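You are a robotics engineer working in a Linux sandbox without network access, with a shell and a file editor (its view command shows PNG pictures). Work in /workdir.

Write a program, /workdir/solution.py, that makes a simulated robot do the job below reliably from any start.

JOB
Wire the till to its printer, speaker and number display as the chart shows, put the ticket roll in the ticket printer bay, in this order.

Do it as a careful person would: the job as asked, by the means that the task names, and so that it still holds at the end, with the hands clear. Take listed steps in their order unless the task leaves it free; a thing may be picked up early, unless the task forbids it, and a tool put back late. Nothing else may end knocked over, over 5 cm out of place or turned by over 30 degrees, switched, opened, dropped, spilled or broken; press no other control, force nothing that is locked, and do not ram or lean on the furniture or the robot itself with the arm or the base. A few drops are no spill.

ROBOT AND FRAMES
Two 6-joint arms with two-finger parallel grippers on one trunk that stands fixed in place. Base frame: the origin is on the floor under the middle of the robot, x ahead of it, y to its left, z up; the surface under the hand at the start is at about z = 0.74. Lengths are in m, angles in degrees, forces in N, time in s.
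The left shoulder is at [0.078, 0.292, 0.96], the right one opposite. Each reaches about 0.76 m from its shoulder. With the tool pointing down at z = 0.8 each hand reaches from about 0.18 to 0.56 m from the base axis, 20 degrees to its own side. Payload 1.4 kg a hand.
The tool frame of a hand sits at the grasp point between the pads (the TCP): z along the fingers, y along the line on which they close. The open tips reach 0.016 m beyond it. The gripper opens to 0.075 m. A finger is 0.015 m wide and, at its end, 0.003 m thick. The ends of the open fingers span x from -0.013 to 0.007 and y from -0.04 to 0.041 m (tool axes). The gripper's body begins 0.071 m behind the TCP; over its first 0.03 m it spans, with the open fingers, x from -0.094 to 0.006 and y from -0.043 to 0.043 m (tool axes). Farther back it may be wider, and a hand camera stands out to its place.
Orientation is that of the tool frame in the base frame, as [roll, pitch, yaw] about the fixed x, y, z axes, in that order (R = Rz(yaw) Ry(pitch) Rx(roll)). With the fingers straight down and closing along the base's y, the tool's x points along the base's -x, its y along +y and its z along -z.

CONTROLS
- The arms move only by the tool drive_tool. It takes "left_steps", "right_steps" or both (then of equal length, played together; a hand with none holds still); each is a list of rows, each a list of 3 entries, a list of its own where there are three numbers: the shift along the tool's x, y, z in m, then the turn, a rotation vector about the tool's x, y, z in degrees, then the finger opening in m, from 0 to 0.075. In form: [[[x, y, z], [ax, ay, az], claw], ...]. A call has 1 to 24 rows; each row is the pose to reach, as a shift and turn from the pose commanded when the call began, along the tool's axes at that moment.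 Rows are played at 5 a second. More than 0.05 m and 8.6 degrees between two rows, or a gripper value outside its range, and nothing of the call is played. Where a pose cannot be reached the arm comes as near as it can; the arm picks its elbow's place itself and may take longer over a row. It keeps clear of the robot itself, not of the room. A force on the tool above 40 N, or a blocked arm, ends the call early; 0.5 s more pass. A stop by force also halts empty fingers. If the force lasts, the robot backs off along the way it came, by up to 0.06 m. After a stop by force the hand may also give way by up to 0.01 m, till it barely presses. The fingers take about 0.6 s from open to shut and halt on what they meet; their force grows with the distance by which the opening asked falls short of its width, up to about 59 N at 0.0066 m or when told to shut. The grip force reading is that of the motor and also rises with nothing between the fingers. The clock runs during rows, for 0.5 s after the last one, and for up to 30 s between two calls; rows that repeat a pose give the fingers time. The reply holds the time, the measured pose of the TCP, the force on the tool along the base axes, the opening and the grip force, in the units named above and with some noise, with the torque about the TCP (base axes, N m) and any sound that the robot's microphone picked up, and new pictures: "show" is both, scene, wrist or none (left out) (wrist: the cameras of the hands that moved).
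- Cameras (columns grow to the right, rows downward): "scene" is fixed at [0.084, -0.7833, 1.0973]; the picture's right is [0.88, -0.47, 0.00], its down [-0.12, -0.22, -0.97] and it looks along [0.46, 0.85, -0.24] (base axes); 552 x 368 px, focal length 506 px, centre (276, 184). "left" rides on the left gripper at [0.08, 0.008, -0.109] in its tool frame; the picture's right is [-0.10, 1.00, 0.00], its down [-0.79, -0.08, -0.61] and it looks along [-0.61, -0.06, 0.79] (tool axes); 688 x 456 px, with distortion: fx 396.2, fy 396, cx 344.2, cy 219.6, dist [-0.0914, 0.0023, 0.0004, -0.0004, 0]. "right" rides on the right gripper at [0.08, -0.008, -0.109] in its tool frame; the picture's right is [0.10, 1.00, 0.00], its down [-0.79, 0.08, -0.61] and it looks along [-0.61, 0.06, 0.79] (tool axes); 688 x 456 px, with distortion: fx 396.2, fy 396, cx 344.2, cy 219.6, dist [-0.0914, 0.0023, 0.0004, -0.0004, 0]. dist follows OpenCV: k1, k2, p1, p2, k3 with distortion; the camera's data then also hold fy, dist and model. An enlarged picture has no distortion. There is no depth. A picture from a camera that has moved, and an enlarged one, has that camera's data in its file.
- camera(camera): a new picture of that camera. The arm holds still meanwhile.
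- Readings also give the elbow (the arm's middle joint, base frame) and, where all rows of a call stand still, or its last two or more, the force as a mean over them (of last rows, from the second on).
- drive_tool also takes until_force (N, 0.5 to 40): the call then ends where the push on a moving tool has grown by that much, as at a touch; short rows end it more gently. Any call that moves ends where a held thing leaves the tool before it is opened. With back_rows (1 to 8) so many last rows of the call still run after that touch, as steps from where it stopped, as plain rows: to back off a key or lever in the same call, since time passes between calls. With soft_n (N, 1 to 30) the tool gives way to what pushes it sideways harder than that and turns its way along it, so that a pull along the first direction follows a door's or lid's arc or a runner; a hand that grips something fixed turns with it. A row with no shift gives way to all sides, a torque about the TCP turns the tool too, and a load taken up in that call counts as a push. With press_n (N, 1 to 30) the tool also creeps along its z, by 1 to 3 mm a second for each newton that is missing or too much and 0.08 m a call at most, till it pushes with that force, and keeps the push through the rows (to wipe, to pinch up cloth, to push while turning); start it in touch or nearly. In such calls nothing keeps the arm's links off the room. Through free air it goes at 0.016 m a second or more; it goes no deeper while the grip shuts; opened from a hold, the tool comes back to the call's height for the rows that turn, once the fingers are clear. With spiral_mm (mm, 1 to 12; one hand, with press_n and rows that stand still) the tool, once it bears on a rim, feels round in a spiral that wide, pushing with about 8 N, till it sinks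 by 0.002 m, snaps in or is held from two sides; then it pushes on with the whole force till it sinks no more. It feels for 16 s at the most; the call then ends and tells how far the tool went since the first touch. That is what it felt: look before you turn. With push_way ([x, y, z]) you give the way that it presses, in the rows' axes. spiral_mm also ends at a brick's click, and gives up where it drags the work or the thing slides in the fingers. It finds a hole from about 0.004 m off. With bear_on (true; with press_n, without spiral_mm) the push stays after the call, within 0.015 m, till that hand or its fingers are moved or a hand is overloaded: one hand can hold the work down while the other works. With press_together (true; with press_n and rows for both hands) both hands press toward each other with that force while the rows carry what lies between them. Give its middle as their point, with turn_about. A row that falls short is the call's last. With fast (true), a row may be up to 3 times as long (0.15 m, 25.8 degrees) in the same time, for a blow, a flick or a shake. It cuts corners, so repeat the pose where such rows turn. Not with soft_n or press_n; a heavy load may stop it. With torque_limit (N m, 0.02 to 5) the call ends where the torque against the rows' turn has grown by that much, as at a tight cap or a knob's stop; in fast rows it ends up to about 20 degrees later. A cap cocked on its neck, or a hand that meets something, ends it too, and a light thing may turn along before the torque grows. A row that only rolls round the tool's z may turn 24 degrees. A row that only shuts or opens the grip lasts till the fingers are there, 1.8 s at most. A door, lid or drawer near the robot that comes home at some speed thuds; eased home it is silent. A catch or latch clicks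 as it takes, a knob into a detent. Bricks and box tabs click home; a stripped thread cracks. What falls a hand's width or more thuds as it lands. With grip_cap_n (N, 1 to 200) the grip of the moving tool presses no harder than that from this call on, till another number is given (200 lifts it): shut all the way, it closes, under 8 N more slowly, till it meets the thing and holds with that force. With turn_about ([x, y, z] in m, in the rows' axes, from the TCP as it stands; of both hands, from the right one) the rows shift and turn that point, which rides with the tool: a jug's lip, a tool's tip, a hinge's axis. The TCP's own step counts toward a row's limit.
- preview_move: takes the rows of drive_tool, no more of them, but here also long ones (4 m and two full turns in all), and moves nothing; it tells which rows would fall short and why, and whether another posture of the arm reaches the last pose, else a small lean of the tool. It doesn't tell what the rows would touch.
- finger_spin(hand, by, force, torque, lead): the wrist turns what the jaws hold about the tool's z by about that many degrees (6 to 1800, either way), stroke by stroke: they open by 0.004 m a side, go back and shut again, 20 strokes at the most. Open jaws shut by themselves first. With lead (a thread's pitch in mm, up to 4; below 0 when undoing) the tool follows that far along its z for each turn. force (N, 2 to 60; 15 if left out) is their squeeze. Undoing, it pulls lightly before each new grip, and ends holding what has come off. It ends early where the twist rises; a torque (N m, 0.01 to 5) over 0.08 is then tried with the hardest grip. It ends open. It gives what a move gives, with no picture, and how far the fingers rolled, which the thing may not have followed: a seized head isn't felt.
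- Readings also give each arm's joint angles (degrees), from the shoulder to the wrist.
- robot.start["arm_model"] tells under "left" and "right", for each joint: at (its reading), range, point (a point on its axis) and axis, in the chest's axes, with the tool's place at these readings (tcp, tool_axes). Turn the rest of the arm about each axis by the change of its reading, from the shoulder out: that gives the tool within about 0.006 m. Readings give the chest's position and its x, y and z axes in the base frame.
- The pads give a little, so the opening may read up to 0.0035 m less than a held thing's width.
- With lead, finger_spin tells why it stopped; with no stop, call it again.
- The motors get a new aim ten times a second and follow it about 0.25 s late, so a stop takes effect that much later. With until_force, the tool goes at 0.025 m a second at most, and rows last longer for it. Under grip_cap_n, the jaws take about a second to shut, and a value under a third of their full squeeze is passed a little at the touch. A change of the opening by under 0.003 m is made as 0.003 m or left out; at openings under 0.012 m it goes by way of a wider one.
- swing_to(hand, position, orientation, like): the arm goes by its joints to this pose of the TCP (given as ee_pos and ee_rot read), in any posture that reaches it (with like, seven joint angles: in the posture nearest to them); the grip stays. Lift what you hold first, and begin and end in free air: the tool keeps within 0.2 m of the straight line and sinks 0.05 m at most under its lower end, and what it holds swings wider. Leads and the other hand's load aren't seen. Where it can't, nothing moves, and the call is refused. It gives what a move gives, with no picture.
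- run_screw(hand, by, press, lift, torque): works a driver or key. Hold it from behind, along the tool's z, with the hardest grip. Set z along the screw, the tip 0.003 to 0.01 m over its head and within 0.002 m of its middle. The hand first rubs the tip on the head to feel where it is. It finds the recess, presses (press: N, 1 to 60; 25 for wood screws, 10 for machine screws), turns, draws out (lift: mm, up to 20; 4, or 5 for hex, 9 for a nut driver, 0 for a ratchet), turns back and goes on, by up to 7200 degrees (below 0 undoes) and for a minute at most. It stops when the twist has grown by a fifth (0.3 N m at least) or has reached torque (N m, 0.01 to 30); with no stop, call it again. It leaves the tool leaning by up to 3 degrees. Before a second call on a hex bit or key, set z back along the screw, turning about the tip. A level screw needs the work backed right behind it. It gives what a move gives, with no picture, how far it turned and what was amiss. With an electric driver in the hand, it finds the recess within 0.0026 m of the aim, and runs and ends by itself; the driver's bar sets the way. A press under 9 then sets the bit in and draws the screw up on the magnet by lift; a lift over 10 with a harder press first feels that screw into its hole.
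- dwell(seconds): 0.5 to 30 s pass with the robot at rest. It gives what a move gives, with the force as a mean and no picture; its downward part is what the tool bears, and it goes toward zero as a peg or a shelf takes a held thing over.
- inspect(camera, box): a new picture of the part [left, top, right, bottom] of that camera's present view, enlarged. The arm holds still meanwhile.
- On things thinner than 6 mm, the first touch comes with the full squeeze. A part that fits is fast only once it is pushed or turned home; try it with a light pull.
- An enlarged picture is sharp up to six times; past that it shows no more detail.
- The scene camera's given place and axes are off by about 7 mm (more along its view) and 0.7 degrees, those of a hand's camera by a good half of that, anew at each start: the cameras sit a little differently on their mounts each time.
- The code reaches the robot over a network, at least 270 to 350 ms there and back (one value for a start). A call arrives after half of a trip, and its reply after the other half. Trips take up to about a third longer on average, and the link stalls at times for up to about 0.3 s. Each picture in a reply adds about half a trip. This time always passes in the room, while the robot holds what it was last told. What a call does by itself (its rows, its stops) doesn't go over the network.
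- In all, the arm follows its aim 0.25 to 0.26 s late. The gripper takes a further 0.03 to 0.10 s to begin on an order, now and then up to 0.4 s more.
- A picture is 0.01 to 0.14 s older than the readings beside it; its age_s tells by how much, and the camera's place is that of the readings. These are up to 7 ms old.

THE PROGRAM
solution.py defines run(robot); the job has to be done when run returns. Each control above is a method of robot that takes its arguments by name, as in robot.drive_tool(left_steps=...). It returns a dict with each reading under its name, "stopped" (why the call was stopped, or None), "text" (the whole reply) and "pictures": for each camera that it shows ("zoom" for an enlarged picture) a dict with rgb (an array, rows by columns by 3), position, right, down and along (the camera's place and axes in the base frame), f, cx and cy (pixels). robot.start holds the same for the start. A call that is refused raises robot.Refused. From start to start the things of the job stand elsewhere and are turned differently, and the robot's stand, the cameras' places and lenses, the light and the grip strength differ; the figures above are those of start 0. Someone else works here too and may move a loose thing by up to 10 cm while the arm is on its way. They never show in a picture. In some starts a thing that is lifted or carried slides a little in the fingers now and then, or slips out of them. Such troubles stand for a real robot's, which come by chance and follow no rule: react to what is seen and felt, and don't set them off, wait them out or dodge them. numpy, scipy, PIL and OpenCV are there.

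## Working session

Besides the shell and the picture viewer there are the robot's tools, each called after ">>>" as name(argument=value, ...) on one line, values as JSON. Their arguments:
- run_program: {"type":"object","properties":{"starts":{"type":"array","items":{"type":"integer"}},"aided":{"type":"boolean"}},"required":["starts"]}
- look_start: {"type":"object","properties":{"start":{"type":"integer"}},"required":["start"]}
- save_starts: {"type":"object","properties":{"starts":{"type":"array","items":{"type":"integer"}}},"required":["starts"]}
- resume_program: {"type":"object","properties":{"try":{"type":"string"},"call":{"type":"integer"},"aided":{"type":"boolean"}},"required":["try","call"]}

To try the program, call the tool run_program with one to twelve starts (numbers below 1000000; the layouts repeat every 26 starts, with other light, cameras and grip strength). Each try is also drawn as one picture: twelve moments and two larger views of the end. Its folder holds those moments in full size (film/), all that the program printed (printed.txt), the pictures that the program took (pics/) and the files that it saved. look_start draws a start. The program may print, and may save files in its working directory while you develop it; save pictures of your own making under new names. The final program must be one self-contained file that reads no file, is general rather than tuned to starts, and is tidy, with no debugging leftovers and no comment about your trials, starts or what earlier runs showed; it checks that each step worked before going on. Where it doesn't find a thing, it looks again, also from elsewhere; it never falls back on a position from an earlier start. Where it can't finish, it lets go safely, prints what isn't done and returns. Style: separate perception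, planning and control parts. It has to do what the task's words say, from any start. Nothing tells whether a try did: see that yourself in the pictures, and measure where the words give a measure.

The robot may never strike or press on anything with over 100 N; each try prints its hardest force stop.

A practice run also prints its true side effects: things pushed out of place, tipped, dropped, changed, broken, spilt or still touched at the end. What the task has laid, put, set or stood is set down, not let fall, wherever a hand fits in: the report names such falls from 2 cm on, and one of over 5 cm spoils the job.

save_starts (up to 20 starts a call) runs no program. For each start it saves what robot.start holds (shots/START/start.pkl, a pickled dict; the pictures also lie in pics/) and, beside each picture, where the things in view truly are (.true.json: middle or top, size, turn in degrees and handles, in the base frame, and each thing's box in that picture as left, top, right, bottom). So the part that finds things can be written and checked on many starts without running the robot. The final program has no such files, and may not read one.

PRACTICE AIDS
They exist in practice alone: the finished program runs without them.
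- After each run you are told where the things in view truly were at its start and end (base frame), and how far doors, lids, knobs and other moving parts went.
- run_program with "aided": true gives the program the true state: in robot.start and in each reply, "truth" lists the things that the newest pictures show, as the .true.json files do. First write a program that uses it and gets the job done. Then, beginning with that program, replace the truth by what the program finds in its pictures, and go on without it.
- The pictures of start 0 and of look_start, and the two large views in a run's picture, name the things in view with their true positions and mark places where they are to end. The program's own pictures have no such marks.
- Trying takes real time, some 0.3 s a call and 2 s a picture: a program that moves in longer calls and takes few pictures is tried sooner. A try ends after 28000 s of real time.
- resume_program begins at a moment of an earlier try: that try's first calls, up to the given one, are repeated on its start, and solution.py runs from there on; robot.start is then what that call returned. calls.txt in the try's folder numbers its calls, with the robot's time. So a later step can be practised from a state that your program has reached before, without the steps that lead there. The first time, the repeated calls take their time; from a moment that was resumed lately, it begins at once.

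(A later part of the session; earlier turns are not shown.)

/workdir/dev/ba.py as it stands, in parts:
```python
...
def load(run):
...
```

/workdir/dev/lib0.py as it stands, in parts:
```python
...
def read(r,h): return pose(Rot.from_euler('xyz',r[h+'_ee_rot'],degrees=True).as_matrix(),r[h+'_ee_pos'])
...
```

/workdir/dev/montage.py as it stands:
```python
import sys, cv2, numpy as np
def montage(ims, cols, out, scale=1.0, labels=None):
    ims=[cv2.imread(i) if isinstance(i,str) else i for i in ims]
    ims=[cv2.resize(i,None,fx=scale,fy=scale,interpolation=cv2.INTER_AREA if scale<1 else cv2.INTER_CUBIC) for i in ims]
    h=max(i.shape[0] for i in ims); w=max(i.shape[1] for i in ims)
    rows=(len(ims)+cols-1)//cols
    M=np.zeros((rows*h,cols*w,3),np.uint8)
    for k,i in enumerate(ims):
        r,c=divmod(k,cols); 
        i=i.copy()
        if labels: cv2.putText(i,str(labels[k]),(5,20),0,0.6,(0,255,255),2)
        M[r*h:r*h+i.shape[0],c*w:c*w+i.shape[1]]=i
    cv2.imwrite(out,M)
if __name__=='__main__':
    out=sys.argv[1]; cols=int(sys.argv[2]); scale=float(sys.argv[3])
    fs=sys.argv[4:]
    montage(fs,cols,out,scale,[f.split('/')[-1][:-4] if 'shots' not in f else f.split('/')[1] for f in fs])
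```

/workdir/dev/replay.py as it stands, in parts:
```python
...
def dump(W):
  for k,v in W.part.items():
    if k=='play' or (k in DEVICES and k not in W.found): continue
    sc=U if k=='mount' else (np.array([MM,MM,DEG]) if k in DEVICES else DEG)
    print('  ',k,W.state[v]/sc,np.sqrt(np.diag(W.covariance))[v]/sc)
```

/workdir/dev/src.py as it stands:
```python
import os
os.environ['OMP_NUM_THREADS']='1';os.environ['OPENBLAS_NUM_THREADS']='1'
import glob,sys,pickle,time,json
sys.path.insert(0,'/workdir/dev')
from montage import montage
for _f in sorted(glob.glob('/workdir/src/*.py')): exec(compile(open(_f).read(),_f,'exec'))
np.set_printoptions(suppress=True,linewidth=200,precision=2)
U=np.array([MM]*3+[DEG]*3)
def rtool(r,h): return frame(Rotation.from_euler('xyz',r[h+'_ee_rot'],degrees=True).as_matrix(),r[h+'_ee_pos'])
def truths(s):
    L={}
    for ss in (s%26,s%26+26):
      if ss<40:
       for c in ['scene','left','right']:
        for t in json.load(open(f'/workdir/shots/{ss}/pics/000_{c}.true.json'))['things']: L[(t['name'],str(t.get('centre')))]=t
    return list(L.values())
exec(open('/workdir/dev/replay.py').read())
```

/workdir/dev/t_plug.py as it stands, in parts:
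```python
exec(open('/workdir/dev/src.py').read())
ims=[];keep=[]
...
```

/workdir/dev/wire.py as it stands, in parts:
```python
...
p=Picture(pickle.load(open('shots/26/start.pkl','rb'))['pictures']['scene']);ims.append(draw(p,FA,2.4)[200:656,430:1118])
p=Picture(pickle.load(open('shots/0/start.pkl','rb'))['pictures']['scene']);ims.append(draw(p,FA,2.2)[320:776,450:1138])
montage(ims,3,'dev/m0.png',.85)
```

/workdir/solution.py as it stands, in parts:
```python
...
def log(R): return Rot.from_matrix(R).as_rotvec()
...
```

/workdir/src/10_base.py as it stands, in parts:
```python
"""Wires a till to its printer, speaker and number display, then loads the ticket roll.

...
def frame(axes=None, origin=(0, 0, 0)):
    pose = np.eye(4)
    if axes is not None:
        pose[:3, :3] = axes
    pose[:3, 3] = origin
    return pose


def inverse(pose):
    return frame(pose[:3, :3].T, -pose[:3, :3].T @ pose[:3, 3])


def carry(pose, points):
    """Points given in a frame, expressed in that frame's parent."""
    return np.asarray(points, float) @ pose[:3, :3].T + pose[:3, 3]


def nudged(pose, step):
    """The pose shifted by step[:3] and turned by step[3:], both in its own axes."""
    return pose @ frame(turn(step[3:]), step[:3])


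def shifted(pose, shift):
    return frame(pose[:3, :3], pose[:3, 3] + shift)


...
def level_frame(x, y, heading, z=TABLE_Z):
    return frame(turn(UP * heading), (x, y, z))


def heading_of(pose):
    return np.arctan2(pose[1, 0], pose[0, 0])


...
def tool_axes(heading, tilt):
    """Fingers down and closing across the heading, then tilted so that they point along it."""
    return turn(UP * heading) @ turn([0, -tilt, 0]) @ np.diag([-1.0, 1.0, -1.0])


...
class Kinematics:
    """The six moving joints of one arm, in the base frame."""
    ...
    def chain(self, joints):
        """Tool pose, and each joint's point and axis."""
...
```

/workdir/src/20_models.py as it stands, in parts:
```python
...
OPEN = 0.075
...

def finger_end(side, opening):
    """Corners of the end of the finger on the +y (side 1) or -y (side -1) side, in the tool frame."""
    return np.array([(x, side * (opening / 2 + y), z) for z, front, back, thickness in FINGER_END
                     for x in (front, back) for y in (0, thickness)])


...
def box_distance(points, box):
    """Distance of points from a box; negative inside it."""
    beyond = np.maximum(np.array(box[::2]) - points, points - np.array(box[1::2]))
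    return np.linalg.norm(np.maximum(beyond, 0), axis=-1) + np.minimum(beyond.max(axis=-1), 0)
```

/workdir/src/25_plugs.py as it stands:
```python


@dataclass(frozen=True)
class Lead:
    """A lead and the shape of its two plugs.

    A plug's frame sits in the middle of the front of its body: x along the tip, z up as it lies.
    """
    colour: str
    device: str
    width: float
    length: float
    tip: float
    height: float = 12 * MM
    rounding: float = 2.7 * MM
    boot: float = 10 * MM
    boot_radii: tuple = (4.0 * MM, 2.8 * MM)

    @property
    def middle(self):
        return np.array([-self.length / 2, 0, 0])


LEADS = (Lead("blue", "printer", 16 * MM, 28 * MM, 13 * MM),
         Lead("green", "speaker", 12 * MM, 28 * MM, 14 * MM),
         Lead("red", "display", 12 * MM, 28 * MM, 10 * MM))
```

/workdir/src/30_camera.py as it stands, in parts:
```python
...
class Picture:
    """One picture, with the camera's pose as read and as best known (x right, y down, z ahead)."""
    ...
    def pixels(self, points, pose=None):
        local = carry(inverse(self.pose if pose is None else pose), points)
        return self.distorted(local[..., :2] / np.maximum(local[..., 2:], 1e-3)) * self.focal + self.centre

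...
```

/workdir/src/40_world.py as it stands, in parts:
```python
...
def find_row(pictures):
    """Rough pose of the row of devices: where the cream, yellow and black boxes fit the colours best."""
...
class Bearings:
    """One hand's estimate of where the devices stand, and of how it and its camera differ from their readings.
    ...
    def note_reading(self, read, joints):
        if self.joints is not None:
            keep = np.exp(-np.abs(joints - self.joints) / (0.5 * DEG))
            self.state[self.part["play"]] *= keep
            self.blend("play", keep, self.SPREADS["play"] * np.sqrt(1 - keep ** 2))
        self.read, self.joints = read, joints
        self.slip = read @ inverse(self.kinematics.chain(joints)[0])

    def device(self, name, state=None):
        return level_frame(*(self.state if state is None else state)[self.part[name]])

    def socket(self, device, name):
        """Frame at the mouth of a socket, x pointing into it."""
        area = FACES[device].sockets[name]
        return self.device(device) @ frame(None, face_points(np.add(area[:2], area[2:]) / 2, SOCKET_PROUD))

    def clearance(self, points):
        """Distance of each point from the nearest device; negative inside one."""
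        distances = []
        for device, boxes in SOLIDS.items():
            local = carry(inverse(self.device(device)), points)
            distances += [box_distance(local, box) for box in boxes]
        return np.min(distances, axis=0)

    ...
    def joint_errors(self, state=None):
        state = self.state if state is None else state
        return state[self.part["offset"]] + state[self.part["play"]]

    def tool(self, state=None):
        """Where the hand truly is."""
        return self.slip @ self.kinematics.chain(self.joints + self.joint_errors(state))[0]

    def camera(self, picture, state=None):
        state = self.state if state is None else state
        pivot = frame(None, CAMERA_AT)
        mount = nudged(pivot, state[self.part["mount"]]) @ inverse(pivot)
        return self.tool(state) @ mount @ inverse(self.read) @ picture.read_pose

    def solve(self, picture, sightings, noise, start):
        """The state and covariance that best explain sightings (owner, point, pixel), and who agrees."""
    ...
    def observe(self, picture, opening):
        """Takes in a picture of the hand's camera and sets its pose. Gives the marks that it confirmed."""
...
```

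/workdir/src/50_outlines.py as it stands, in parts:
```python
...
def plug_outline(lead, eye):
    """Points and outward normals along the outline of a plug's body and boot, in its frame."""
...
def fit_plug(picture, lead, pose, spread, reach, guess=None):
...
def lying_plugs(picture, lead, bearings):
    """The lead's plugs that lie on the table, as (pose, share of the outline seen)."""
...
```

```bash
cd /workdir; sed -i 's/rounding: float = 2.7/rounding: float = 3.0/' src/25_plugs.py; cat > dev/t_lay.py <<'E'
exec(open('/workdir/dev/src.py').read())
S=pickle.load(open('shots/0/start.pkl','rb'))
for h in HANDS:
    k=Kinematics(S,h);print(h,k.home/DEG);print(np.c_[k.limits/DEG,k.points,k.axes]);
for s in range(26):
    T=truths(s)
    bay=[t for t in T if 'bay' in t['name']]
    out=f"{s:2d} "
    if bay: out+=f"bay {bay[0]['top'][0]:.2f} {bay[0]['top'][1]:5.2f} "
    else: out+=' '*15
    for c in ('blue','green','red'):
        P={tuple(t['centre']):t for t in T if t['name']==c+' plug'}
        P=sorted(P.values(),key=lambda t:-t['centre'][1])
        Q=[]
        for t in P:
            if not any(np.linalg.norm(np.subtract(t['centre'],q['centre']))<.02 for q in Q): Q.append(t)
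        out+=c[0]+':'+' '.join(f"({t['centre'][0]*100:.0f},{t['centre'][1]*100:.0f},{t['yaw']+90:.0f})" for t in Q)+' '
    r=[t for t in T if t['name']=='ticket roll']
    if r: out+=f"roll({r[0]['centre'][0]*100:.0f},{r[0]['centre'][1]*100:.0f},{r[0]['yaw']:.0f})"
    print(out)
E
python dev/t_lay.py
```

```text
left [23.77  3.36 95.42 80.94 90.12 23.66]
[[-148.    173.      0.06    0.3     0.92    0.      0.     -1.  ]
 [ -88.    118.      0.08    0.29    0.96    0.4     0.92    0.  ]
 [   2.    175.      0.09    0.29    1.22    0.4     0.92    0.  ]
 [ -88.     88.      0.32    0.18    1.25    0.4     0.92    0.  ]
 [   2.    178.      0.36    0.17    1.17    0.92   -0.4     0.  ]
 [-118.    118.      0.32    0.18    1.14   -0.01    0.      1.  ]]
right [-20.98   5.57  93.62  80.95  90.46 -20.86]
[[-148.    173.      0.06   -0.3     0.92    0.      0.      1.  ]
 [ -88.    118.      0.08   -0.31    0.96    0.36    0.93    0.  ]
 [   2.    175.      0.1    -0.32    1.22    0.36    0.93    0.  ]
 [ -88.     88.      0.34   -0.41    1.24    0.36    0.93    0.  ]
 [   2.    178.      0.37   -0.42    1.17   -0.93    0.36    0.  ]
 [-118.    118.      0.34   -0.41    1.13   -0.01   -0.01   -1.  ]]
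 0 bay 0.58  0.31 b:(46,30,-12) (43,14,-12) g:(42,-1,-25) (36,-13,-24) r:(45,7,4) (48,-28,3) roll(44,46,-27)
 1 bay 0.58  0.21 b:(51,32,-15) (46,15,-15) g:(42,-3,5) (44,-16,5) r:(34,2,-4) (32,-32,-3) roll(50,44,15)
 2 bay 0.53  0.31 b:(41,36,-11) (38,19,-10) g:(37,-7,28) (43,-18,28) r:(40,2,3) (42,-32,3) roll(45,44,132)
 3 bay 0.53  0.06 b:(41,4,-6) (39,-12,-6) g:(35,-18,29) (41,-29,28) r:(42,-20,-7) (36,-54,-10) roll(33,22,-68)
 4 bay 0.53  0.26 b:(44,30,-6) (42,13,-6) g:(40,-7,13) (43,-20,13) r:(43,-0,-3) (42,-35,-3) roll(44,45,-103)
 5 bay 0.58  0.36 b:(42,31,24) (48,15,24) g:(46,4,-20) (42,-8,-20) r:(34,10,4) (37,-24,4) roll(44,48,52)
 6 bay 0.58  0.21 b:(48,14,-20) (42,-2,-20) g:(44,-14,-31) (37,-25,-31) r:(45,-8,-8) (41,-42,-8) roll(49,34,85)
 7 bay 0.53  0.16 b:(40,19,-15) (36,3,-15) g:(32,-16,20) (37,-28,20) r:(42,-11,-3) (40,-45,-3) roll(50,42,102)
 8 bay 0.58  0.36 b:(43,41,5) (44,24,5) g:(44,1,10) (47,-11,10) r:(40,12,7) (45,-22,7) roll(44,48,158)
 9 bay 0.58  0.21 b:(42,18,16) (47,2,16) g:(43,-13,8) (45,-26,8) r:(41,-3,5) (44,-37,5) roll(45,29,7)
10 bay 0.53  0.16 b:(43,17,-17) (38,1,-17) g:(24,-8,40) (32,-19,40) r:(39,-9,-8) (35,-43,-8) roll(31,41,13)
11 bay 0.58  0.36 b:(42,31,13) (45,14,13) g:(40,4,16) (44,-8,16) r:(39,14,12) (45,-20,10) roll(55,47,-10)
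12 bay 0.58  0.11 b:(48,15,-3) (47,-2,-3) g:(40,-21,-4) (39,-34,-4) r:(36,-8,7) (40,-43,7) roll(41,35,-29)
13 bay 0.53  0.16 b:(42,11,-17) (37,-6,-17) g:(42,-19,-6) (40,-32,-6) r:(41,-14,3) (43,-49,3) roll(28,21,-27)
14 bay 0.53  0.31 b:(39,36,-7) (37,19,-7) g:(32,-3,36) (40,-14,36) r:(37,6,-6) (34,-28,-6) roll(47,43,59)
15 bay 0.53  0.41 b:(40,36,-24) (33,20,-24) g:(41,16,13) (44,4,13) r:(40,11,6) (43,-23,5) roll(38,65,-125)
16 bay 0.53  0.16 b:(34,9,29) (42,-6,30) g:(29,-21,39) (37,-31,39) r:(42,-10,-18) (32,-44,-16) roll(44,33,90)
17 bay 0.53  0.16 b:(44,17,-13) (40,1,-13) g:(42,-25,-7) (41,-38,-7) r:(30,-10,18) (41,-43,18) roll(40,28,-106)
18 bay 0.58  0.21 b:(42,16,-1) (42,-1,-1) g:(37,-10,8) (38,-23,8) r:(42,-6,4) (44,-40,4) roll(53,47,26)
19 bay 0.58  0.31 b:(49,24,-32) (40,10,-32) g:(40,1,-4) (39,-12,-4) r:(38,5,2) (39,-30,2) roll(38,40,80)
20 bay 0.53  0.26 b:(34,20,22) (40,4,22) g:(33,2,-6) (31,-11,-6) r:(41,-4,4) (43,-39,4) roll(53,42,134)
21 bay 0.53  0.16 b:(35,13,16) (40,-3,16) g:(36,-15,9) (37,-27,15) r:(43,-8,3) (40,-42,-8) roll(50,33,2)
22 bay 0.70 -0.05 b:(57,4,-22) (51,-12,-21) g:(42,-10,-20) (38,-22,-20) r:(48,-17,-27) roll(67,9,0)
23 bay 0.58  0.11 b:(49,5,-32) (40,-9,-31) g:(41,-21,-12) (39,-33,-12) r:(34,-19,21) (47,-51,21) roll(36,33,-65)
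24 bay 0.58  0.46 b:(42,49,6) (44,32,6) g:(44,15,8) (46,2,8) r:(34,24,22) (47,-8,23) roll(48,39,151)
25 bay 0.53  0.36 b:(36,29,16) (41,13,16) g:(30,12,-2) (29,-1,-2) r:(34,5,13) (42,-29,13) roll(48,55,58)
```

```bash
cd /workdir; cat > src/70_planning.py <<'E'


# ======================================================================================
# Planning
# ======================================================================================

class Trouble(Exception):
    """A step did not work."""


@lru_cache(maxsize=None)
def hand_points(opening):
    """Points on the outside of the fingers, the gripper, the wrist and the camera, in the tool frame."""
    corners = np.array(FINGER_PROFILE)
    profile = np.vstack([np.linspace(a, b, 4, endpoint=False) for a, b in zip(corners, corners[1:])])
    thickness = np.interp(profile[:, 1], (-0.05, 0.016), (0.016, 0.003))
    fingers = [np.c_[profile[:, 0], side * np.minimum(opening / 2 + outer * thickness, 0.043), profile[:, 1]]
               for side in (-1, 1) for outer in (0, 1)]
    blocks = [np.array(list(itertools.product(*[np.linspace(*box[i:i + 2], 4) for i in (0, 2, 4)])))
              for box in HAND_BLOCKS]
    return np.vstack(fingers + blocks)


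def plug_grip(tilt):
    """The hand in the frame of a plug that it holds by the back of the body, the fingertips low on its sides."""
    axes = tool_axes(0, tilt)
    tip = finger_end(1, 0)[:4] @ axes.T
    nose = np.interp(tilt, (0, 45 * DEG), (10 * MM, 14 * MM))
    return frame(axes, (-nose - tip[:, 0].max(), 0, -3.8 * MM - tip[:, 2].min()))


def between(start, end, stride=0.04, swing=7.5 * DEG):
    """Poses in even steps from start (left out) to end."""
    step = gap(start, end)
    count = int(max(np.linalg.norm(step[:3]) / stride, np.linalg.norm(step[3:]) / swing)) + 1
    return [nudged(start, step * k / count) for k in range(1, count + 1)]


class Planner:
    """Judges poses and finds ways for one hand."""

    def __init__(self, bearings, obstacles):
        self.bearings, self.kinematics, self.obstacles = bearings, bearings.kinematics, obstacles

    def room(self, pose, opening):
        """Distance of the hand from the devices and from the other things that stand about."""
        points = carry(pose, hand_points(round(opening, 3)))
        others = [box_distance(carry(inverse(place), points), box).min() for place, box in self.obstacles.values()]
        return min([self.bearings.clearance(points).min(), *others])

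    def height(self, pose, opening):
        return carry(pose, hand_points(round(opening, 3)))[:, 2].min() - TABLE_Z

    def joints(self, pose, near=None):
        """The joint readings that bring the hand truly to the pose, or None."""
        errors = self.bearings.joint_errors()
        near = self.bearings.joints if near is None else near
        joints = self.kinematics.solve(inverse(self.bearings.slip) @ pose, near + errors)
        if joints is None or self.kinematics.room(joints - errors) < 0.5 * DEG:
            return None
        return joints - errors

    def ease(self, pose):
        """How far the arm is from its joints' stops at the pose; negative if it cannot reach it."""
        azimuth = np.arctan2(*(pose[:2, 3] - self.kinematics.points[0, :2])[::-1])
        seed = np.array([azimuth * self.kinematics.axes[0, 2], *np.radians([30, 100, 20, 90, 0])])
        joints = self.joints(pose, seed)
        return -1.0 if joints is None else self.kinematics.room(joints)

    def readings(self, poses):
        """What the arm reads as it goes through the poses, or None if it cannot."""
        joints, reads = self.bearings.joints, []
        for pose in poses:
            before, joints = joints, self.joints(pose, joints)
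            if joints is None or np.abs(joints - before).max() > 40 * DEG:
                return None
            reads.append(self.bearings.slip @ self.kinematics.chain(joints)[0])
        return reads

    def route(self, goal, opening, lifts=(0.0, 0.03, 0.06, 0.1, 0.16, 0.22)):
        """Corner poses of a free way to the goal: straight if it can be, else raised or drawn back."""
        start = self.bearings.tool()
        back = -self.bearings.device("till")[:3, 0]
        room = min(0.015, self.room(start, opening) - 2 * MM, self.room(goal, opening) - 2 * MM)
        height = min(0.015, self.height(start, opening) - 2 * MM, self.height(goal, opening) - 2 * MM)
        low = min(start[2, 3], goal[2, 3])
        for lift, retreat in sorted(itertools.product(lifts, (0.0, 0.03, 0.07, -0.05)), key=np.linalg.norm):
            vias = [shifted(end, back * retreat + UP * max(low + lift - end[2, 3], 0)) for end in (start, goal)]
            corners = [via for via, end in zip(vias, (start, goal)) if not np.allclose(via, end)] + [goal]
            poses = [p for a, b in zip([start] + corners, corners) for p in between(a, b, 0.015)]
            if all(self.room(p, opening) > room and self.height(p, opening) > height for p in poses) \
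                    and self.readings(poses):
                return corners
        return None
E
python - <<'E'
p='/workdir/src/20_models.py'
s=open(p).read()
s=s.replace('''

def finger_end(''','''# A finger seen from the side (x, z), and boxes round the gripper, the wrist and the camera.
FINGER_PROFILE = ((0.0055, -0.071), (0.0055, -0.02), (0.005, 0.016), (-0.004, 0.016), (-0.032, -0.017),
                  (-0.05, -0.038), (-0.068, -0.046), (-0.094, -0.05), (-0.094, -0.071))
HAND_BLOCKS = ((-0.094, 0.006, -0.043, 0.043, -0.101, -0.071), (-0.1, 0.01, -0.045, 0.045, -0.135, -0.101),
               (-0.125, 0.0, -0.045, 0.045, -0.2, -0.135), (0.068, 0.091, -0.02, 0.02, -0.124, -0.101))


def finger_end(''')
open(p,'w').write(s)
E
cat > src/80_control.py <<'E'


# ======================================================================================
# Control
# ======================================================================================

class Arm:
    """Moves one hand, in true poses, and looks through its camera."""

    def __init__(self, robot, hand, row, obstacles):
        self.robot, self.hand = robot, hand
        self.bearings = Bearings(Kinematics(robot.start, hand), row)
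        self.planner = Planner(self.bearings, obstacles)
        self.opening = OPEN
        self.reply = None
        self.note(robot.start)

    def note(self, reply):
        self.reply = reply
        axes = Rotation.from_euler("xyz", self.reading("ee_rot"), degrees=True).as_matrix()
        joints = np.radians(self.reading("joint angles"))[self.bearings.kinematics.moving]
        self.bearings.note_reading(frame(axes, self.reading("ee_pos")), joints)

    def reading(self, name):
        return self.reply[f"{self.hand}_{name}"]

    @property
    def pose(self):
        return self.bearings.tool()

    def rows(self, steps):
        return {f"{self.hand}_steps": [[s[:3].tolist(), np.degrees(s[3:]).tolist(), self.opening] for s in steps]}

    def play(self, steps, **options):
        """Plays steps from where the hand is. Gives the reason if the call was stopped."""
        self.note(self.robot.drive_tool(**self.rows(steps), **options))
        return self.reply["stopped"]

    def follow(self, corners, stride=0.04, **options):
        """Goes through the poses in straight lines."""
        poses = [p for a, b in zip([self.pose] + corners, corners) for p in between(a, b, stride)]
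        poses.append(poses[-1])
        for part in np.array_split(poses, -(-len(poses) // 20)):
            reads = self.planner.readings(part)
            if reads is None:
                raise Trouble(f"the {self.hand} arm cannot reach")
            if stopped := self.play([gap(self.bearings.read, read) for read in reads], **options):
                return stopped
        return None

    def go(self, goal, stride=0.04, **limits):
        """Goes to the pose by a free way."""
        corners = self.planner.route(goal, self.opening, **limits)
        if corners is None:
            raise Trouble(f"no free way for the {self.hand} hand")
        if stopped := self.follow(corners, stride):
            raise Trouble(f"the {self.hand} arm was stopped: {stopped}")

    def set_fingers(self, opening, **options):
        self.opening = opening
        self.play([np.zeros(6)] * 3, **options)

    def look(self):
        self.note(self.robot.camera(camera=self.hand))
        return self.take_in(self.reply["pictures"][self.hand])

    def look_closely(self, picture, point, times=3.0):
        """An enlarged picture round a point of the last picture."""
        half = picture.size / times / 2
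        middle = np.clip(picture.pixels(point), half, picture.size - half)
        box = np.round(np.r_[middle - half, middle + half]).astype(int).tolist()
        return self.take_in(self.robot.inspect(camera=self.hand, box=box)["pictures"]["zoom"])

    def take_in(self, data):
        picture = Picture(data)
        picture.marks = self.bearings.observe(picture, self.reading("width"))
        return picture
E
cat > dev/build.sh <<'E'
#!/bin/bash
# usage: build.sh [tail.py]
cd /workdir; cat src/*.py $@ > solution.py; python -m py_compile solution.py && wc -l solution.py
E
chmod +x dev/build.sh
cat > dev/logger.py <<'E'

import pickle,os,time,traceback
np.set_printoptions(suppress=True,linewidth=200,precision=2)
U=np.array([MM]*3+[DEG]*3)
class Logged:
    def __init__(s,robot):
        s.robot=robot;s.start=robot.start;s.Refused=robot.Refused;s.log=[robot.start]
    def __getattr__(s,name):
        f=getattr(s.robot,name)
        def call(**kw):
            r=f(**kw);r['call']=(name,kw);s.log.append(r);return r
        return call
    def save(s): pickle.dump(s.log,open('log.pkl','wb'))
def bgr(P): return np.ascontiguousarray(P.rgb[...,::-1].astype(np.uint8))
def dots(im,px,col=(0,255,255),r=1):
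    for p in px: cv2.circle(im,(int(round(p[0]*16)),int(round(p[1]*16))),int(r*16),col,-1,cv2.LINE_AA,4)
def draw_plug(im,P,lead,pose,col=(0,255,255),r=1):
    pts,_=plug_outline(lead,carry(inverse(pose),P.pose[:3,3]))
    dots(im,P.pixels(carry(pose,pts)),col,r)
    dots(im,P.pixels(carry(pose,[[lead.tip,0,0]])),(255,0,255),2*r)
_n=[0]
def snap(P,lead=None,pose=None,name=''):
    im=bgr(P)
    dots(im,[m[2] for m in getattr(P,'marks',[])],(0,255,0),1.5)
    if pose is not None: draw_plug(im,P,lead,pose)
    _n[0]+=1;cv2.imwrite(f'v{_n[0]:03d}_{name}.jpg',im,[1,92])
E
cat > dev/x1.py <<'E'

def view_of(B,dev,u,back,up,tilt):
    F=B.device(dev)
    return F@frame(tool_axes(0,tilt*DEG),(-back,-u,up))
def run(robot):
    robot=Logged(robot)
    try: run2(robot)
    finally: robot.save()
def run2(robot):
    row,_=find_row([Picture(robot.start['pictures'][c]) for c in ('scene','left','right')])
    A=Arm(robot,'left',row,{});B=A.bearings
    A.take_in(robot.start['pictures']['left'])
    lead=LEADS[0]
    for u,back,up,tilt in ((0.05,0.14,0.1,10),(0.0,0.1,0.07,35),(0.1,0.16,0.12,-5)):
        A.go(view_of(B,'printer',u,back,up,tilt));P=A.look();snap(P)
        pl=lying_plugs(P,lead,B);print(B.found,B.fingers_seen,len(P.marks),[(p[:3,3],s) for p,s in pl])
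    plug=max(pl,key=lambda p:p[0][1,3])[0]
    grip=plug_grip(38*DEG)
    A.set_fingers(0.04)
    near=np.array([8*MM,8*MM,4*MM,2*DEG,2*DEG,8*DEG])
    for lift in (0.04,0.014,0.0,0.0):
        A.go(shifted(plug@grip,UP*lift),0.02)
        P=A.look()
        lev=level_frame(*plug[:2,3],heading_of(plug),plug[2,3])
        plug,sh=fit_plug(P,lead,lev,near,4*MM);snap(P,lead,plug)
        print('lift',lift,plug[:3,3]*1000,gap(lev,plug)/U,sh,'err',gap(A.pose,shifted(plug@grip,UP*lift))/U,len(P.marks),A.reading('force'))
        plug=level_frame(*plug[:2,3],heading_of(plug),plug[2,3])
    A.set_fingers(0.0);print(A.reply['text'])
    held=inverse(grip)
    inhand=np.array([4*MM,2*MM,3*MM,1.5*DEG,6*DEG,1.5*DEG])
    def measure(tag):
        nonlocal held
        P=A.look();p,sh=fit_plug(P,lead,A.pose@held,inhand,4*MM);snap(P,lead,p)
        Z=A.look_closely(P,carry(p,(0.01,0,0.01)));q,sh2=fit_plug(Z,lead,A.pose@held,inhand,1.5*MM,guess=p);snap(Z,lead,q)
        print(tag,'inhand',gap(A.pose@inverse(grip),p)/U,'%.2f'%sh,gap(A.pose@inverse(grip),q)/U,'%.2f'%sh2,len(P.marks),len(Z.marks))
        held=inverse(A.pose)@q
        return gap(B.socket('printer','printer'),q@frame(None,(lead.tip,0,0)))/U
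    measure('closed')
    A.follow([shifted(A.pose,UP*0.04)],0.02);measure('lifted')
    for d in (0.025,0.012,0.012,0.004,0.004):
        A.go(B.socket('printer','printer')@frame(None,(-d-lead.tip,0,0))@inverse(held),0.02)
        print(d,measure('so'),A.reading('force'))
    print('CALL',len(robot.log)-1)
    pickle.dump((B.__dict__|{'kinematics':None},held),open('state.pkl','wb'))
    way=A.pose[:3,:3].T@B.device('printer')[:3,0]
    A.play([np.zeros(6)]*10,press_n=15,push_way=way.tolist());print(A.reply['text'])
    print(measure('push'))
    A.play([np.zeros(6)]*10,press_n=28,push_way=way.tolist());print(A.reply['text'])
    print(measure('push'))
    A.set_fingers(0.035);print(A.reply['text'])
    A.follow([shifted(A.pose,UP*0.03-0.02*B.device('printer')[:3,0])],0.02)
    P=A.look();snap(P)
    for x in (0.3,0.26,0.22,0.18):
        g=frame(tool_axes(0,48*DEG),(x,0.2,0.757))
        r=robot.preview_move(**A.rows([gap(B.read,g)]));print(x,r['text'],[k for k in r if k not in A.reply])
E
dev/build.sh dev/logger.py dev/x1.py
```

```text
1071 solution.py
```

>>> run_program(starts=[0], aided=true)

```text
start 0: the program crashed; ended at 5 s after 2 calls; force stops 0; side effects: none; picture: runs/007_start0/film.png
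truly, at the start (base frame, m): blue lead middle [0.355, 0.242, 0.743]; blue plug middle [0.43, 0.139, 0.746], turned -102.0 degrees; blue plug middle [0.465, 0.305, 0.746], turned -102.0 degrees; green lead middle [0.318, -0.036, 0.744]; green plug middle [0.416, -0.01, 0.746], turned -115.0 degrees; green plug middle [0.361, -0.127, 0.746], turned -114.0 degrees; red lead middle [0.335, -0.114, 0.743]; red plug middle [0.448, 0.067, 0.746], turned -86.0 degrees; red plug middle [0.48, -0.275, 0.746], turned -87.0 degrees; ticket roll middle [0.442, 0.464, 0.773], turned -27.0 degrees; roll holder middle [0.442, 0.464, 0.745], turned -27.0 degrees
truly, at the end (base frame, m): blue lead middle [0.355, 0.242, 0.743]; blue plug middle [0.43, 0.139, 0.746], turned -102.0 degrees; blue plug middle [0.465, 0.305, 0.746], turned -102.0 degrees; green lead middle [0.318, -0.036, 0.744]; green plug middle [0.416, -0.01, 0.746], turned -115.0 degrees; green plug middle [0.361, -0.127, 0.746], turned -114.0 degrees; red lead middle [0.335, -0.114, 0.743]; red plug middle [0.448, 0.067, 0.746], turned -86.0 degrees; red plug middle [0.48, -0.275, 0.746], turned -87.0 degrees; ticket roll middle [0.442, 0.464, 0.773], turned -27.0 degrees; ticket printer bay top [0.584, 0.31, 0.82], turned -90.0 degrees; roll holder middle [0.442, 0.464, 0.745], turned -27.0 degrees; cream till middle [0.686, 0.071, 0.808], turned -85.0 degrees
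Traceback (most recent call last):
  File "solution.py", line 1023, in run
    try: run2(robot)
         ~~~~^^^^^^^
  File "solution.py", line 1031, in run2
    A.go(view_of(B,'printer',u,back,up,tilt));P=A.look();snap(P)
                                                ~~~~~~^^
  File "solution.py", line 977, in look
    self.note(self.robot.camera(camera=self.hand))
    ~~~~~~~~~^^^^^^^^^^^^^^^^^^^^^^^^^^^^^^^^^^^^^
  File "solution.py", line 933, in note
    axes = Rotation.from_euler("xyz", self.reading("ee_rot"), degrees=True).as_matrix()
                                      ~~~~~~~~~~~~^^^^^^^^^^
  File "solution.py", line 938, in reading
    return self.reply[f"{self.hand}_{name}"]
           ~~~~~~~~~~^^^^^^^^^^^^^^^^^^^^^^^
KeyError: 'left_ee_rot'
```

```bash
cd /workdir; python - <<'E'
p='/workdir/src/80_control.py'
s=open(p).read()
s=s.replace('''        self.note(self.robot.camera(camera=self.hand))
''','''        self.play([np.zeros(6)], show="wrist")
''')
open(p,'w').write(s)
E
dev/build.sh dev/logger.py dev/x1.py
```

```text
1071 solution.py
```

>>> run_program(starts=[0], aided=true)

```text
start 0: the program crashed; ended at 14 s after 6 calls; force stops 0; side effects: none; picture: runs/008_start0/film.png
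truly, at the start (base frame, m): blue lead middle [0.355, 0.242, 0.743]; blue plug middle [0.43, 0.139, 0.746], turned -102.0 degrees; blue plug middle [0.465, 0.305, 0.746], turned -102.0 degrees; green lead middle [0.318, -0.036, 0.744]; green plug middle [0.416, -0.01, 0.746], turned -115.0 degrees; green plug middle [0.361, -0.127, 0.746], turned -114.0 degrees; red lead middle [0.335, -0.114, 0.743]; red plug middle [0.448, 0.067, 0.746], turned -86.0 degrees; red plug middle [0.48, -0.275, 0.746], turned -87.0 degrees; ticket roll middle [0.442, 0.464, 0.773], turned -27.0 degrees; roll holder middle [0.442, 0.464, 0.745], turned -27.0 degrees
truly, at the end (base frame, m): blue lead middle [0.355, 0.242, 0.743]; blue plug middle [0.43, 0.139, 0.746], turned -102.0 degrees; blue plug middle [0.465, 0.305, 0.746], turned -102.0 degrees; green lead middle [0.318, -0.036, 0.744]; green plug middle [0.416, -0.01, 0.746], turned -115.0 degrees; green plug middle [0.361, -0.127, 0.746], turned -114.0 degrees; red lead middle [0.335, -0.114, 0.743]; red plug middle [0.448, 0.067, 0.746], turned -86.0 degrees; red plug middle [0.48, -0.275, 0.746], turned -87.0 degrees; ticket roll middle [0.442, 0.464, 0.773], turned -27.0 degrees; roll holder middle [0.442, 0.464, 0.745], turned -27.0 degrees; cream till middle [0.686, 0.071, 0.808], turned -85.0 degrees
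{'printer'} True 6 [(array([0.44, 0.14, 0.74]), np.float64(0.9620253164556962)), (array([0.47, 0.3 , 0.75]), np.float64(0.8734177215189873))]
{'till', 'printer'} True 20 [(array([0.47, 0.3 , 0.74]), np.float64(0.8870967741935484))]
{'till', 'printer'} True 5 []
Traceback (most recent call last):
  File "solution.py", line 1023, in run
    try: run2(robot)
         ~~~~^^^^^^^
  File "solution.py", line 1033, in run2
    plug=max(pl,key=lambda p:p[0][1,3])[0]
         ~~~^^^^^^^^^^^^^^^^^^^^^^^^^^^
ValueError: max() iterable argument is empty
```

```bash
cd /workdir; python dev/montage.py dev/m0.png 3 0.9 runs/008_start0/v00*.jpg
```

```text
(no output)
```

View /workdir/dev/m0.png

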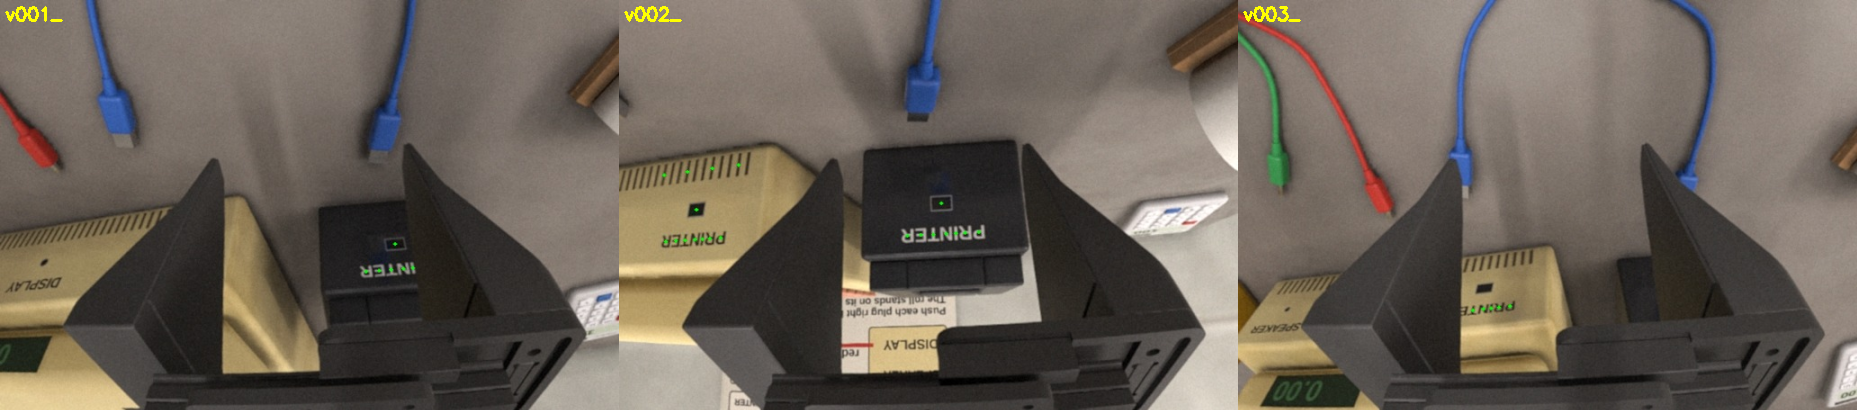

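```bash
cd /workdir; python - <<'E'
p='dev/x1.py'
s=open(p).read()
s=s.replace("((0.05,0.14,0.1,10),(0.0,0.1,0.07,35),(0.1,0.16,0.12,-5))","((0.0,0.14,0.1,10),(0.0,0.1,0.07,35))")
open(p,'w').write(s)
E
dev/build.sh dev/logger.py dev/x1.py
```

```text
1071 solution.py
```

>>> run_program(starts=[0], aided=true)

```text
start 0: the program ran to its end; ended at 62 s after 47 calls; force stops 1, the hardest at 40 N; side effects: none; picture: runs/009_start0/film.png
truly, at the start (base frame, m): blue lead middle [0.355, 0.242, 0.743]; blue plug middle [0.43, 0.139, 0.746], turned -102.0 degrees; blue plug middle [0.465, 0.305, 0.746], turned -102.0 degrees; green lead middle [0.318, -0.036, 0.744]; green plug middle [0.416, -0.01, 0.746], turned -115.0 degrees; green plug middle [0.361, -0.127, 0.746], turned -114.0 degrees; red lead middle [0.335, -0.114, 0.743]; red plug middle [0.448, 0.067, 0.746], turned -86.0 degrees; red plug middle [0.48, -0.275, 0.746], turned -87.0 degrees; ticket roll middle [0.442, 0.464, 0.773], turned -27.0 degrees; roll holder middle [0.442, 0.464, 0.745], turned -27.0 degrees
truly, at the end (base frame, m): blue lead middle [0.375, 0.247, 0.743]; blue plug middle [0.431, 0.139, 0.746], turned -103.0 degrees; blue plug middle [0.501, 0.311, 0.746], turned -98.0 degrees; green lead middle [0.318, -0.036, 0.744]; green plug middle [0.416, -0.01, 0.746], turned -115.0 degrees; green plug middle [0.361, -0.127, 0.746], turned -114.0 degrees; red lead middle [0.335, -0.114, 0.743]; red plug middle [0.448, 0.067, 0.746], turned -86.0 degrees; red plug middle [0.48, -0.275, 0.746], turned -87.0 degrees; ticket roll middle [0.442, 0.464, 0.773], turned -27.0 degrees; ticket printer bay top [0.584, 0.31, 0.82], turned -90.0 degrees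; roll holder middle [0.442, 0.464, 0.745], turned -27.0 degrees; cream till middle [0.686, 0.071, 0.808], turned -85.0 degrees; calculator middle [0.776, 0.6, 0.75], turned -78.0 degrees
moment: [0.0, 0.01, 0.01]
right_width: 0.075
right_grip_force: 0.0
right_joint angles: [-21.0, 5.6, 0.0, 93.6, 80.9, 90.5, -20.9]
right_elbow: [0.1029, -0.3163, 1.223]
left joints allow a turn about the tool's z of: [120.0, -120.0]
chest position: [0.0003, -0.0001, 0.96]
chest axes: [[1.0, -0.0001, -0.0001], [0.0001, 1.0, 0.0], [0.0001, 0.0, 1.0]]
stops so far: 1, the hardest at 40 N
stopped in row 8 (left hand): the force on the tool passed its limit at 40 N (the readings are from after the stop); the commanded pose is now the measured one
push inhand [ 6.82 -0.21  0.04 -0.72 -2.65  0.17] 0.81 [ 6.95 -0.21 -0.11 -0.71 -2.7  -0.11] 0.66 0 0
[ -3.68  -0.09 -32.68   0.11  17.09  -1.25]
time_s: 57.5
left_ee_pos: [0.496, 0.3147, 0.7824]
left_ee_rot: [177.9, 20.7, 178.2]
left_force: [-2.9, 1.4, 2.6]
left_mean force: [-2.0, 2.07, 3.62]
left_moment: [-0.28, -0.37, -0.02]
left_width: 0.0345
left_grip_force: 0.0
left_joint angles: [-1.2, 38.6, 0.0, 99.8, 20.8, 91.0, -2.9]
left_elbow: [0.2451, 0.304, 1.1659]
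right_ee_pos: [0.2924, -0.4073, 1.0028]
right_ee_rot: [-179.6, -0.3, 179.9]
right_force: [-0.4, -0.6, 0.6]
right_mean force: [0.0, -0.15, -0.11]
right_moment: [-0.04, 0.0, 0.01]
right_width: 0.075
right_grip_force: 0.0
right_joint angles: [-21.0, 5.6, 0.0, 93.6, 80.9, 90.5, -20.9]
right_elbow: [0.1029, -0.3163, 1.223]
left joints allow a turn about the tool's z of: [120.0, -120.0]
chest position: [-0.0, -0.0001, 0.96]
chest axes: [[1.0, 0.0, 0.0002], [0.0, 1.0, 0.0], [-0.0002, 0.0, 1.0]]
stops so far: 1, the hardest at 40 N
0.3 left hand would fall short: row 1 (row 1: the arm would meet the robot's body; short by 0.03 m and 3.0 degrees; no clear posture reaches the last pose from here; it does with the tool turned by [-10.0, 0.0, -11.0] degrees about the base axes) ['left hand would fall short']
0.26 left hand would fall short: row 1 (row 1: the arm would meet the robot's body; short by 0.075 m and 7.0 degrees; no clear posture reaches the last pose from here; it does with the tool turned by [10.0, 0.0, 11.0] degrees about the base axes) ['left hand would fall short']
0.22 left hand would fall short: row 1 (row 1: the arm would meet the robot's body; short by 0.113 m and 10.0 degrees; no clear posture reaches the last pose from here) ['left hand would fall short']
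0.18 left hand would fall short: row 1 (row 1: the arm would meet the robot's body; short by 0.152 m and 12.0 degrees; no clear posture reaches the last pose from here) ['left hand would fall short']
```

```bash
cd /workdir; grep -v -E '^(right_|chest|left_joint|left_elbow|left joints)' runs/009_start0/printed.txt | head -62 | cut -c1-260; ls runs/009_start0/v*; python dev/montage.py dev/m0.png 4 0.7 runs/009_start0/v00[3-9]*.jpg runs/009_start0/v01[0]*.jpg runs/009_start0/v019*.jpg runs/009_start0/v02[0-3]*.jpg
```

```text
{'printer'} True 8 [(array([0.44, 0.14, 0.74]), np.float64(0.9875)), (array([0.47, 0.3 , 0.74]), np.float64(0.9473684210526315))]
{'till', 'printer'} True 20 [(array([0.47, 0.3 , 0.74]), np.float64(0.8571428571428571))]
lift 0.04 [472.38 301.41 743.  ] [ 2.12  0.35 -1.21 -0.25  0.41 -0.35] 0.9836065573770492 err [ 0.49  1.45  4.34  1.48 -0.67 -0.28] 8 [-1.9, -1.8, 0.4]
lift 0.014 [471.9  301.87 742.99] [-0.57  0.35 -0.    0.34  0.79  0.57] 1.0 err [ 0.43 -0.34 -2.65 -0.39  0.87 -0.14] 14 [-1.2, -0.5, 1.5]
lift 0.0 [476.   301.85 742.92] [ 4.02  0.81 -0.07  0.55  0.05 -0.22] 0.9787234042553191 err [ 1.56 -0.58 -0.62 -0.29  0.42  0.2 ] 6 [0.0, -0.7, 1.8]
lift 0.0 [475.8  301.82 742.99] [-0.19 -0.07  0.07 -0.2  -0.1  -0.27] 0.8936170212765957 err [-1.06  0.02 -0.24  0.08  0.01  0.09] 6 [0.6, 0.1, 1.1]
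time_s: 25.0
left_ee_pos: [0.4527, 0.3096, 0.7616]
left_ee_rot: [178.6, 39.9, 167.0]
left_force: [0.3, 0.7, -0.4]
left_mean force: [1.44, 0.27, -0.2]
left_moment: [0.02, 0.02, 0.01]
left_width: 0.0147
left_grip_force: 58.4
closed inhand [ 5.09 -0.28  0.7  -0.87 -1.94  0.01] 0.74 [ 5.64 -0.37  0.28  0.   -1.7  -0.35] 0.70 10 0
lifted inhand [ 6.06 -0.33  0.12 -0.51 -2.29 -0.02] 0.87 [ 6.83 -0.46 -0.26 -0.12 -2.18 -0.33] 0.87 0 0
so inhand [ 6.26 -0.31  0.15 -0.66 -1.8   0.27] 0.83 [ 5.   -0.61  0.33 -0.12 -1.48 -0.56] 0.71 0 0
0.025 [-25.76  -1.49   2.7   -0.02   0.63  -0.56] [-3.2, 0.0, 0.0]
so inhand [ 5.5  -0.34  0.26 -0.09 -2.33 -0.13] 0.75 [ 5.03 -0.44  0.21 -0.22 -1.69 -0.39] 0.74 0 0
0.012 [-10.94   0.39   0.2   -0.26  -0.18   0.09] [-1.5, -0.1, 0.3]
so inhand [ 6.62 -0.23  0.05 -0.61 -1.85 -0.15] 0.77 [ 5.94 -0.31  0.12 -0.06 -1.86 -0.43] 0.81 0 0
0.012 [-11.31  -0.18  -0.67  -0.01  -0.05   0.01] [-1.5, 0.7, 0.2]
so inhand [ 6.19 -0.19  0.31 -0.36 -2.63  0.05] 0.76 [ 5.69 -0.29  0.22 -0.3  -1.73 -0.52] 0.79 0 0
0.004 [-4.27 -0.35  0.39 -0.25  0.08 -0.07] [-2.4, 0.3, -0.4]
so inhand [ 4.38 -0.57  0.61 -0.54 -1.89 -0.56] 0.77 [ 5.61 -0.66  0.06 -0.25 -1.8  -0.28] 0.72 0 0
0.004 [-4.14  0.37 -1.    0.21 -0.09  0.46] [0.8, 0.1, 0.7]
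CALL 34
time_s: 49.6
left_ee_pos: [0.5024, 0.3106, 0.7871]
left_ee_rot: [178.7, 30.0, 179.6]
left_force: [-11.4, 0.1, 1.8]
left_mean force: [-10.59, 0.18, 2.63]
left_moment: [-0.05, 0.0, -0.02]
left_width: 0.0147
left_grip_force: 59.2
push inhand [ 7.41 -0.23 -0.14 -1.4  -3.15  0.17] 0.82 [ 4.83 -0.29  0.23 -0.38 -1.56 -0.37] 0.70 0 0
[  5.28   0.07 -21.2    0.12   8.55   0.26]
time_s: 53.9
left_ee_pos: [0.4904, 0.3113, 0.7814]
left_ee_rot: [178.8, 19.0, 177.7]
left_force: [1.6, -0.2, 0.9]
left_mean force: [-24.29, 1.34, 8.5]
left_moment: [-0.05, 0.09, -0.05]
left_width: 0.0147
left_grip_force: 59.3
stops so far: 1, the hardest at 40 N
stopped in row 8 (left hand): the force on the tool passed its limit at 40 N (the readings are from after the stop); the commanded pose is now the measured one
push inhand [ 6.82 -0.21  0.04 -0.72 -2.65  0.17] 0.81 [ 6.95 -0.21 -0.11 -0.71 -2.7  -0.11] 0.66 0 0
[ -3.68  -0.09 -32.68   0.11  17.09  -1.25]
time_s: 57.5
left_ee_pos: [0.496, 0.3147, 0.7824]
left_ee_rot: [177.9, 20.7, 178.2]
left_force: [-2.9, 1.4, 2.6]
left_mean force: [-2.0, 2.07, 3.62]
left_moment: [-0.28, -0.37, -0.02]
left_width: 0.0345
left_grip_force: 0.0
stops so far: 1, the hardest at 40 N
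0.3 left hand would fall short: row 1 (row 1: the arm would meet the robot's body; short by 0.03 m and 3.0 degrees; no clear posture reaches the last pose from here; it does with the tool turned by [-10.0, 0.0, -11.0] degrees about the base axes) ['left hand w
0.26 left hand would fall short: row 1 (row 1: the arm would meet the robot's body; short by 0.075 m and 7.0 degrees; no clear posture reaches the last pose from here; it does with the tool turned by [10.0, 0.0, 11.0] degrees about the base axes) ['left hand w
0.22 left hand would fall short: row 1 (row 1: the arm would meet the robot's body; short by 0.113 m and 10.0 degrees; no clear posture reaches the last pose from here) ['left hand would fall short']
0.18 left hand would fall short: row 1 (row 1: the arm would meet the robot's body; short by 0.152 m and 12.0 degrees; no clear posture reaches the last pose from here) ['left hand would fall short']
runs/009_start0/v001_.jpg
runs/009_start0/v002_.jpg
runs/009_start0/v003_.jpg
runs/009_start0/v004_.jpg
runs/009_start0/v005_.jpg
runs/009_start0/v006_.jpg
runs/009_start0/v007_.jpg
runs/009_start0/v008_.jpg
runs/009_start0/v009_.jpg
runs/009_start0/v010_.jpg
runs/009_start0/v011_.jpg
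runs/009_start0/v012_.jpg
runs/009_start0/v013_.jpg
runs/009_start0/v014_.jpg
runs/009_start0/v015_.jpg
runs/009_start0/v016_.jpg
runs/009_start0/v017_.jpg
runs/009_start0/v018_.jpg
runs/009_start0/v019_.jpg
runs/009_start0/v020_.jpg
runs/009_start0/v021_.jpg
runs/009_start0/v022_.jpg
runs/009_start0/v023_.jpg
runs/009_start0/v024_.jpg
runs/009_start0/v025_.jpg
```

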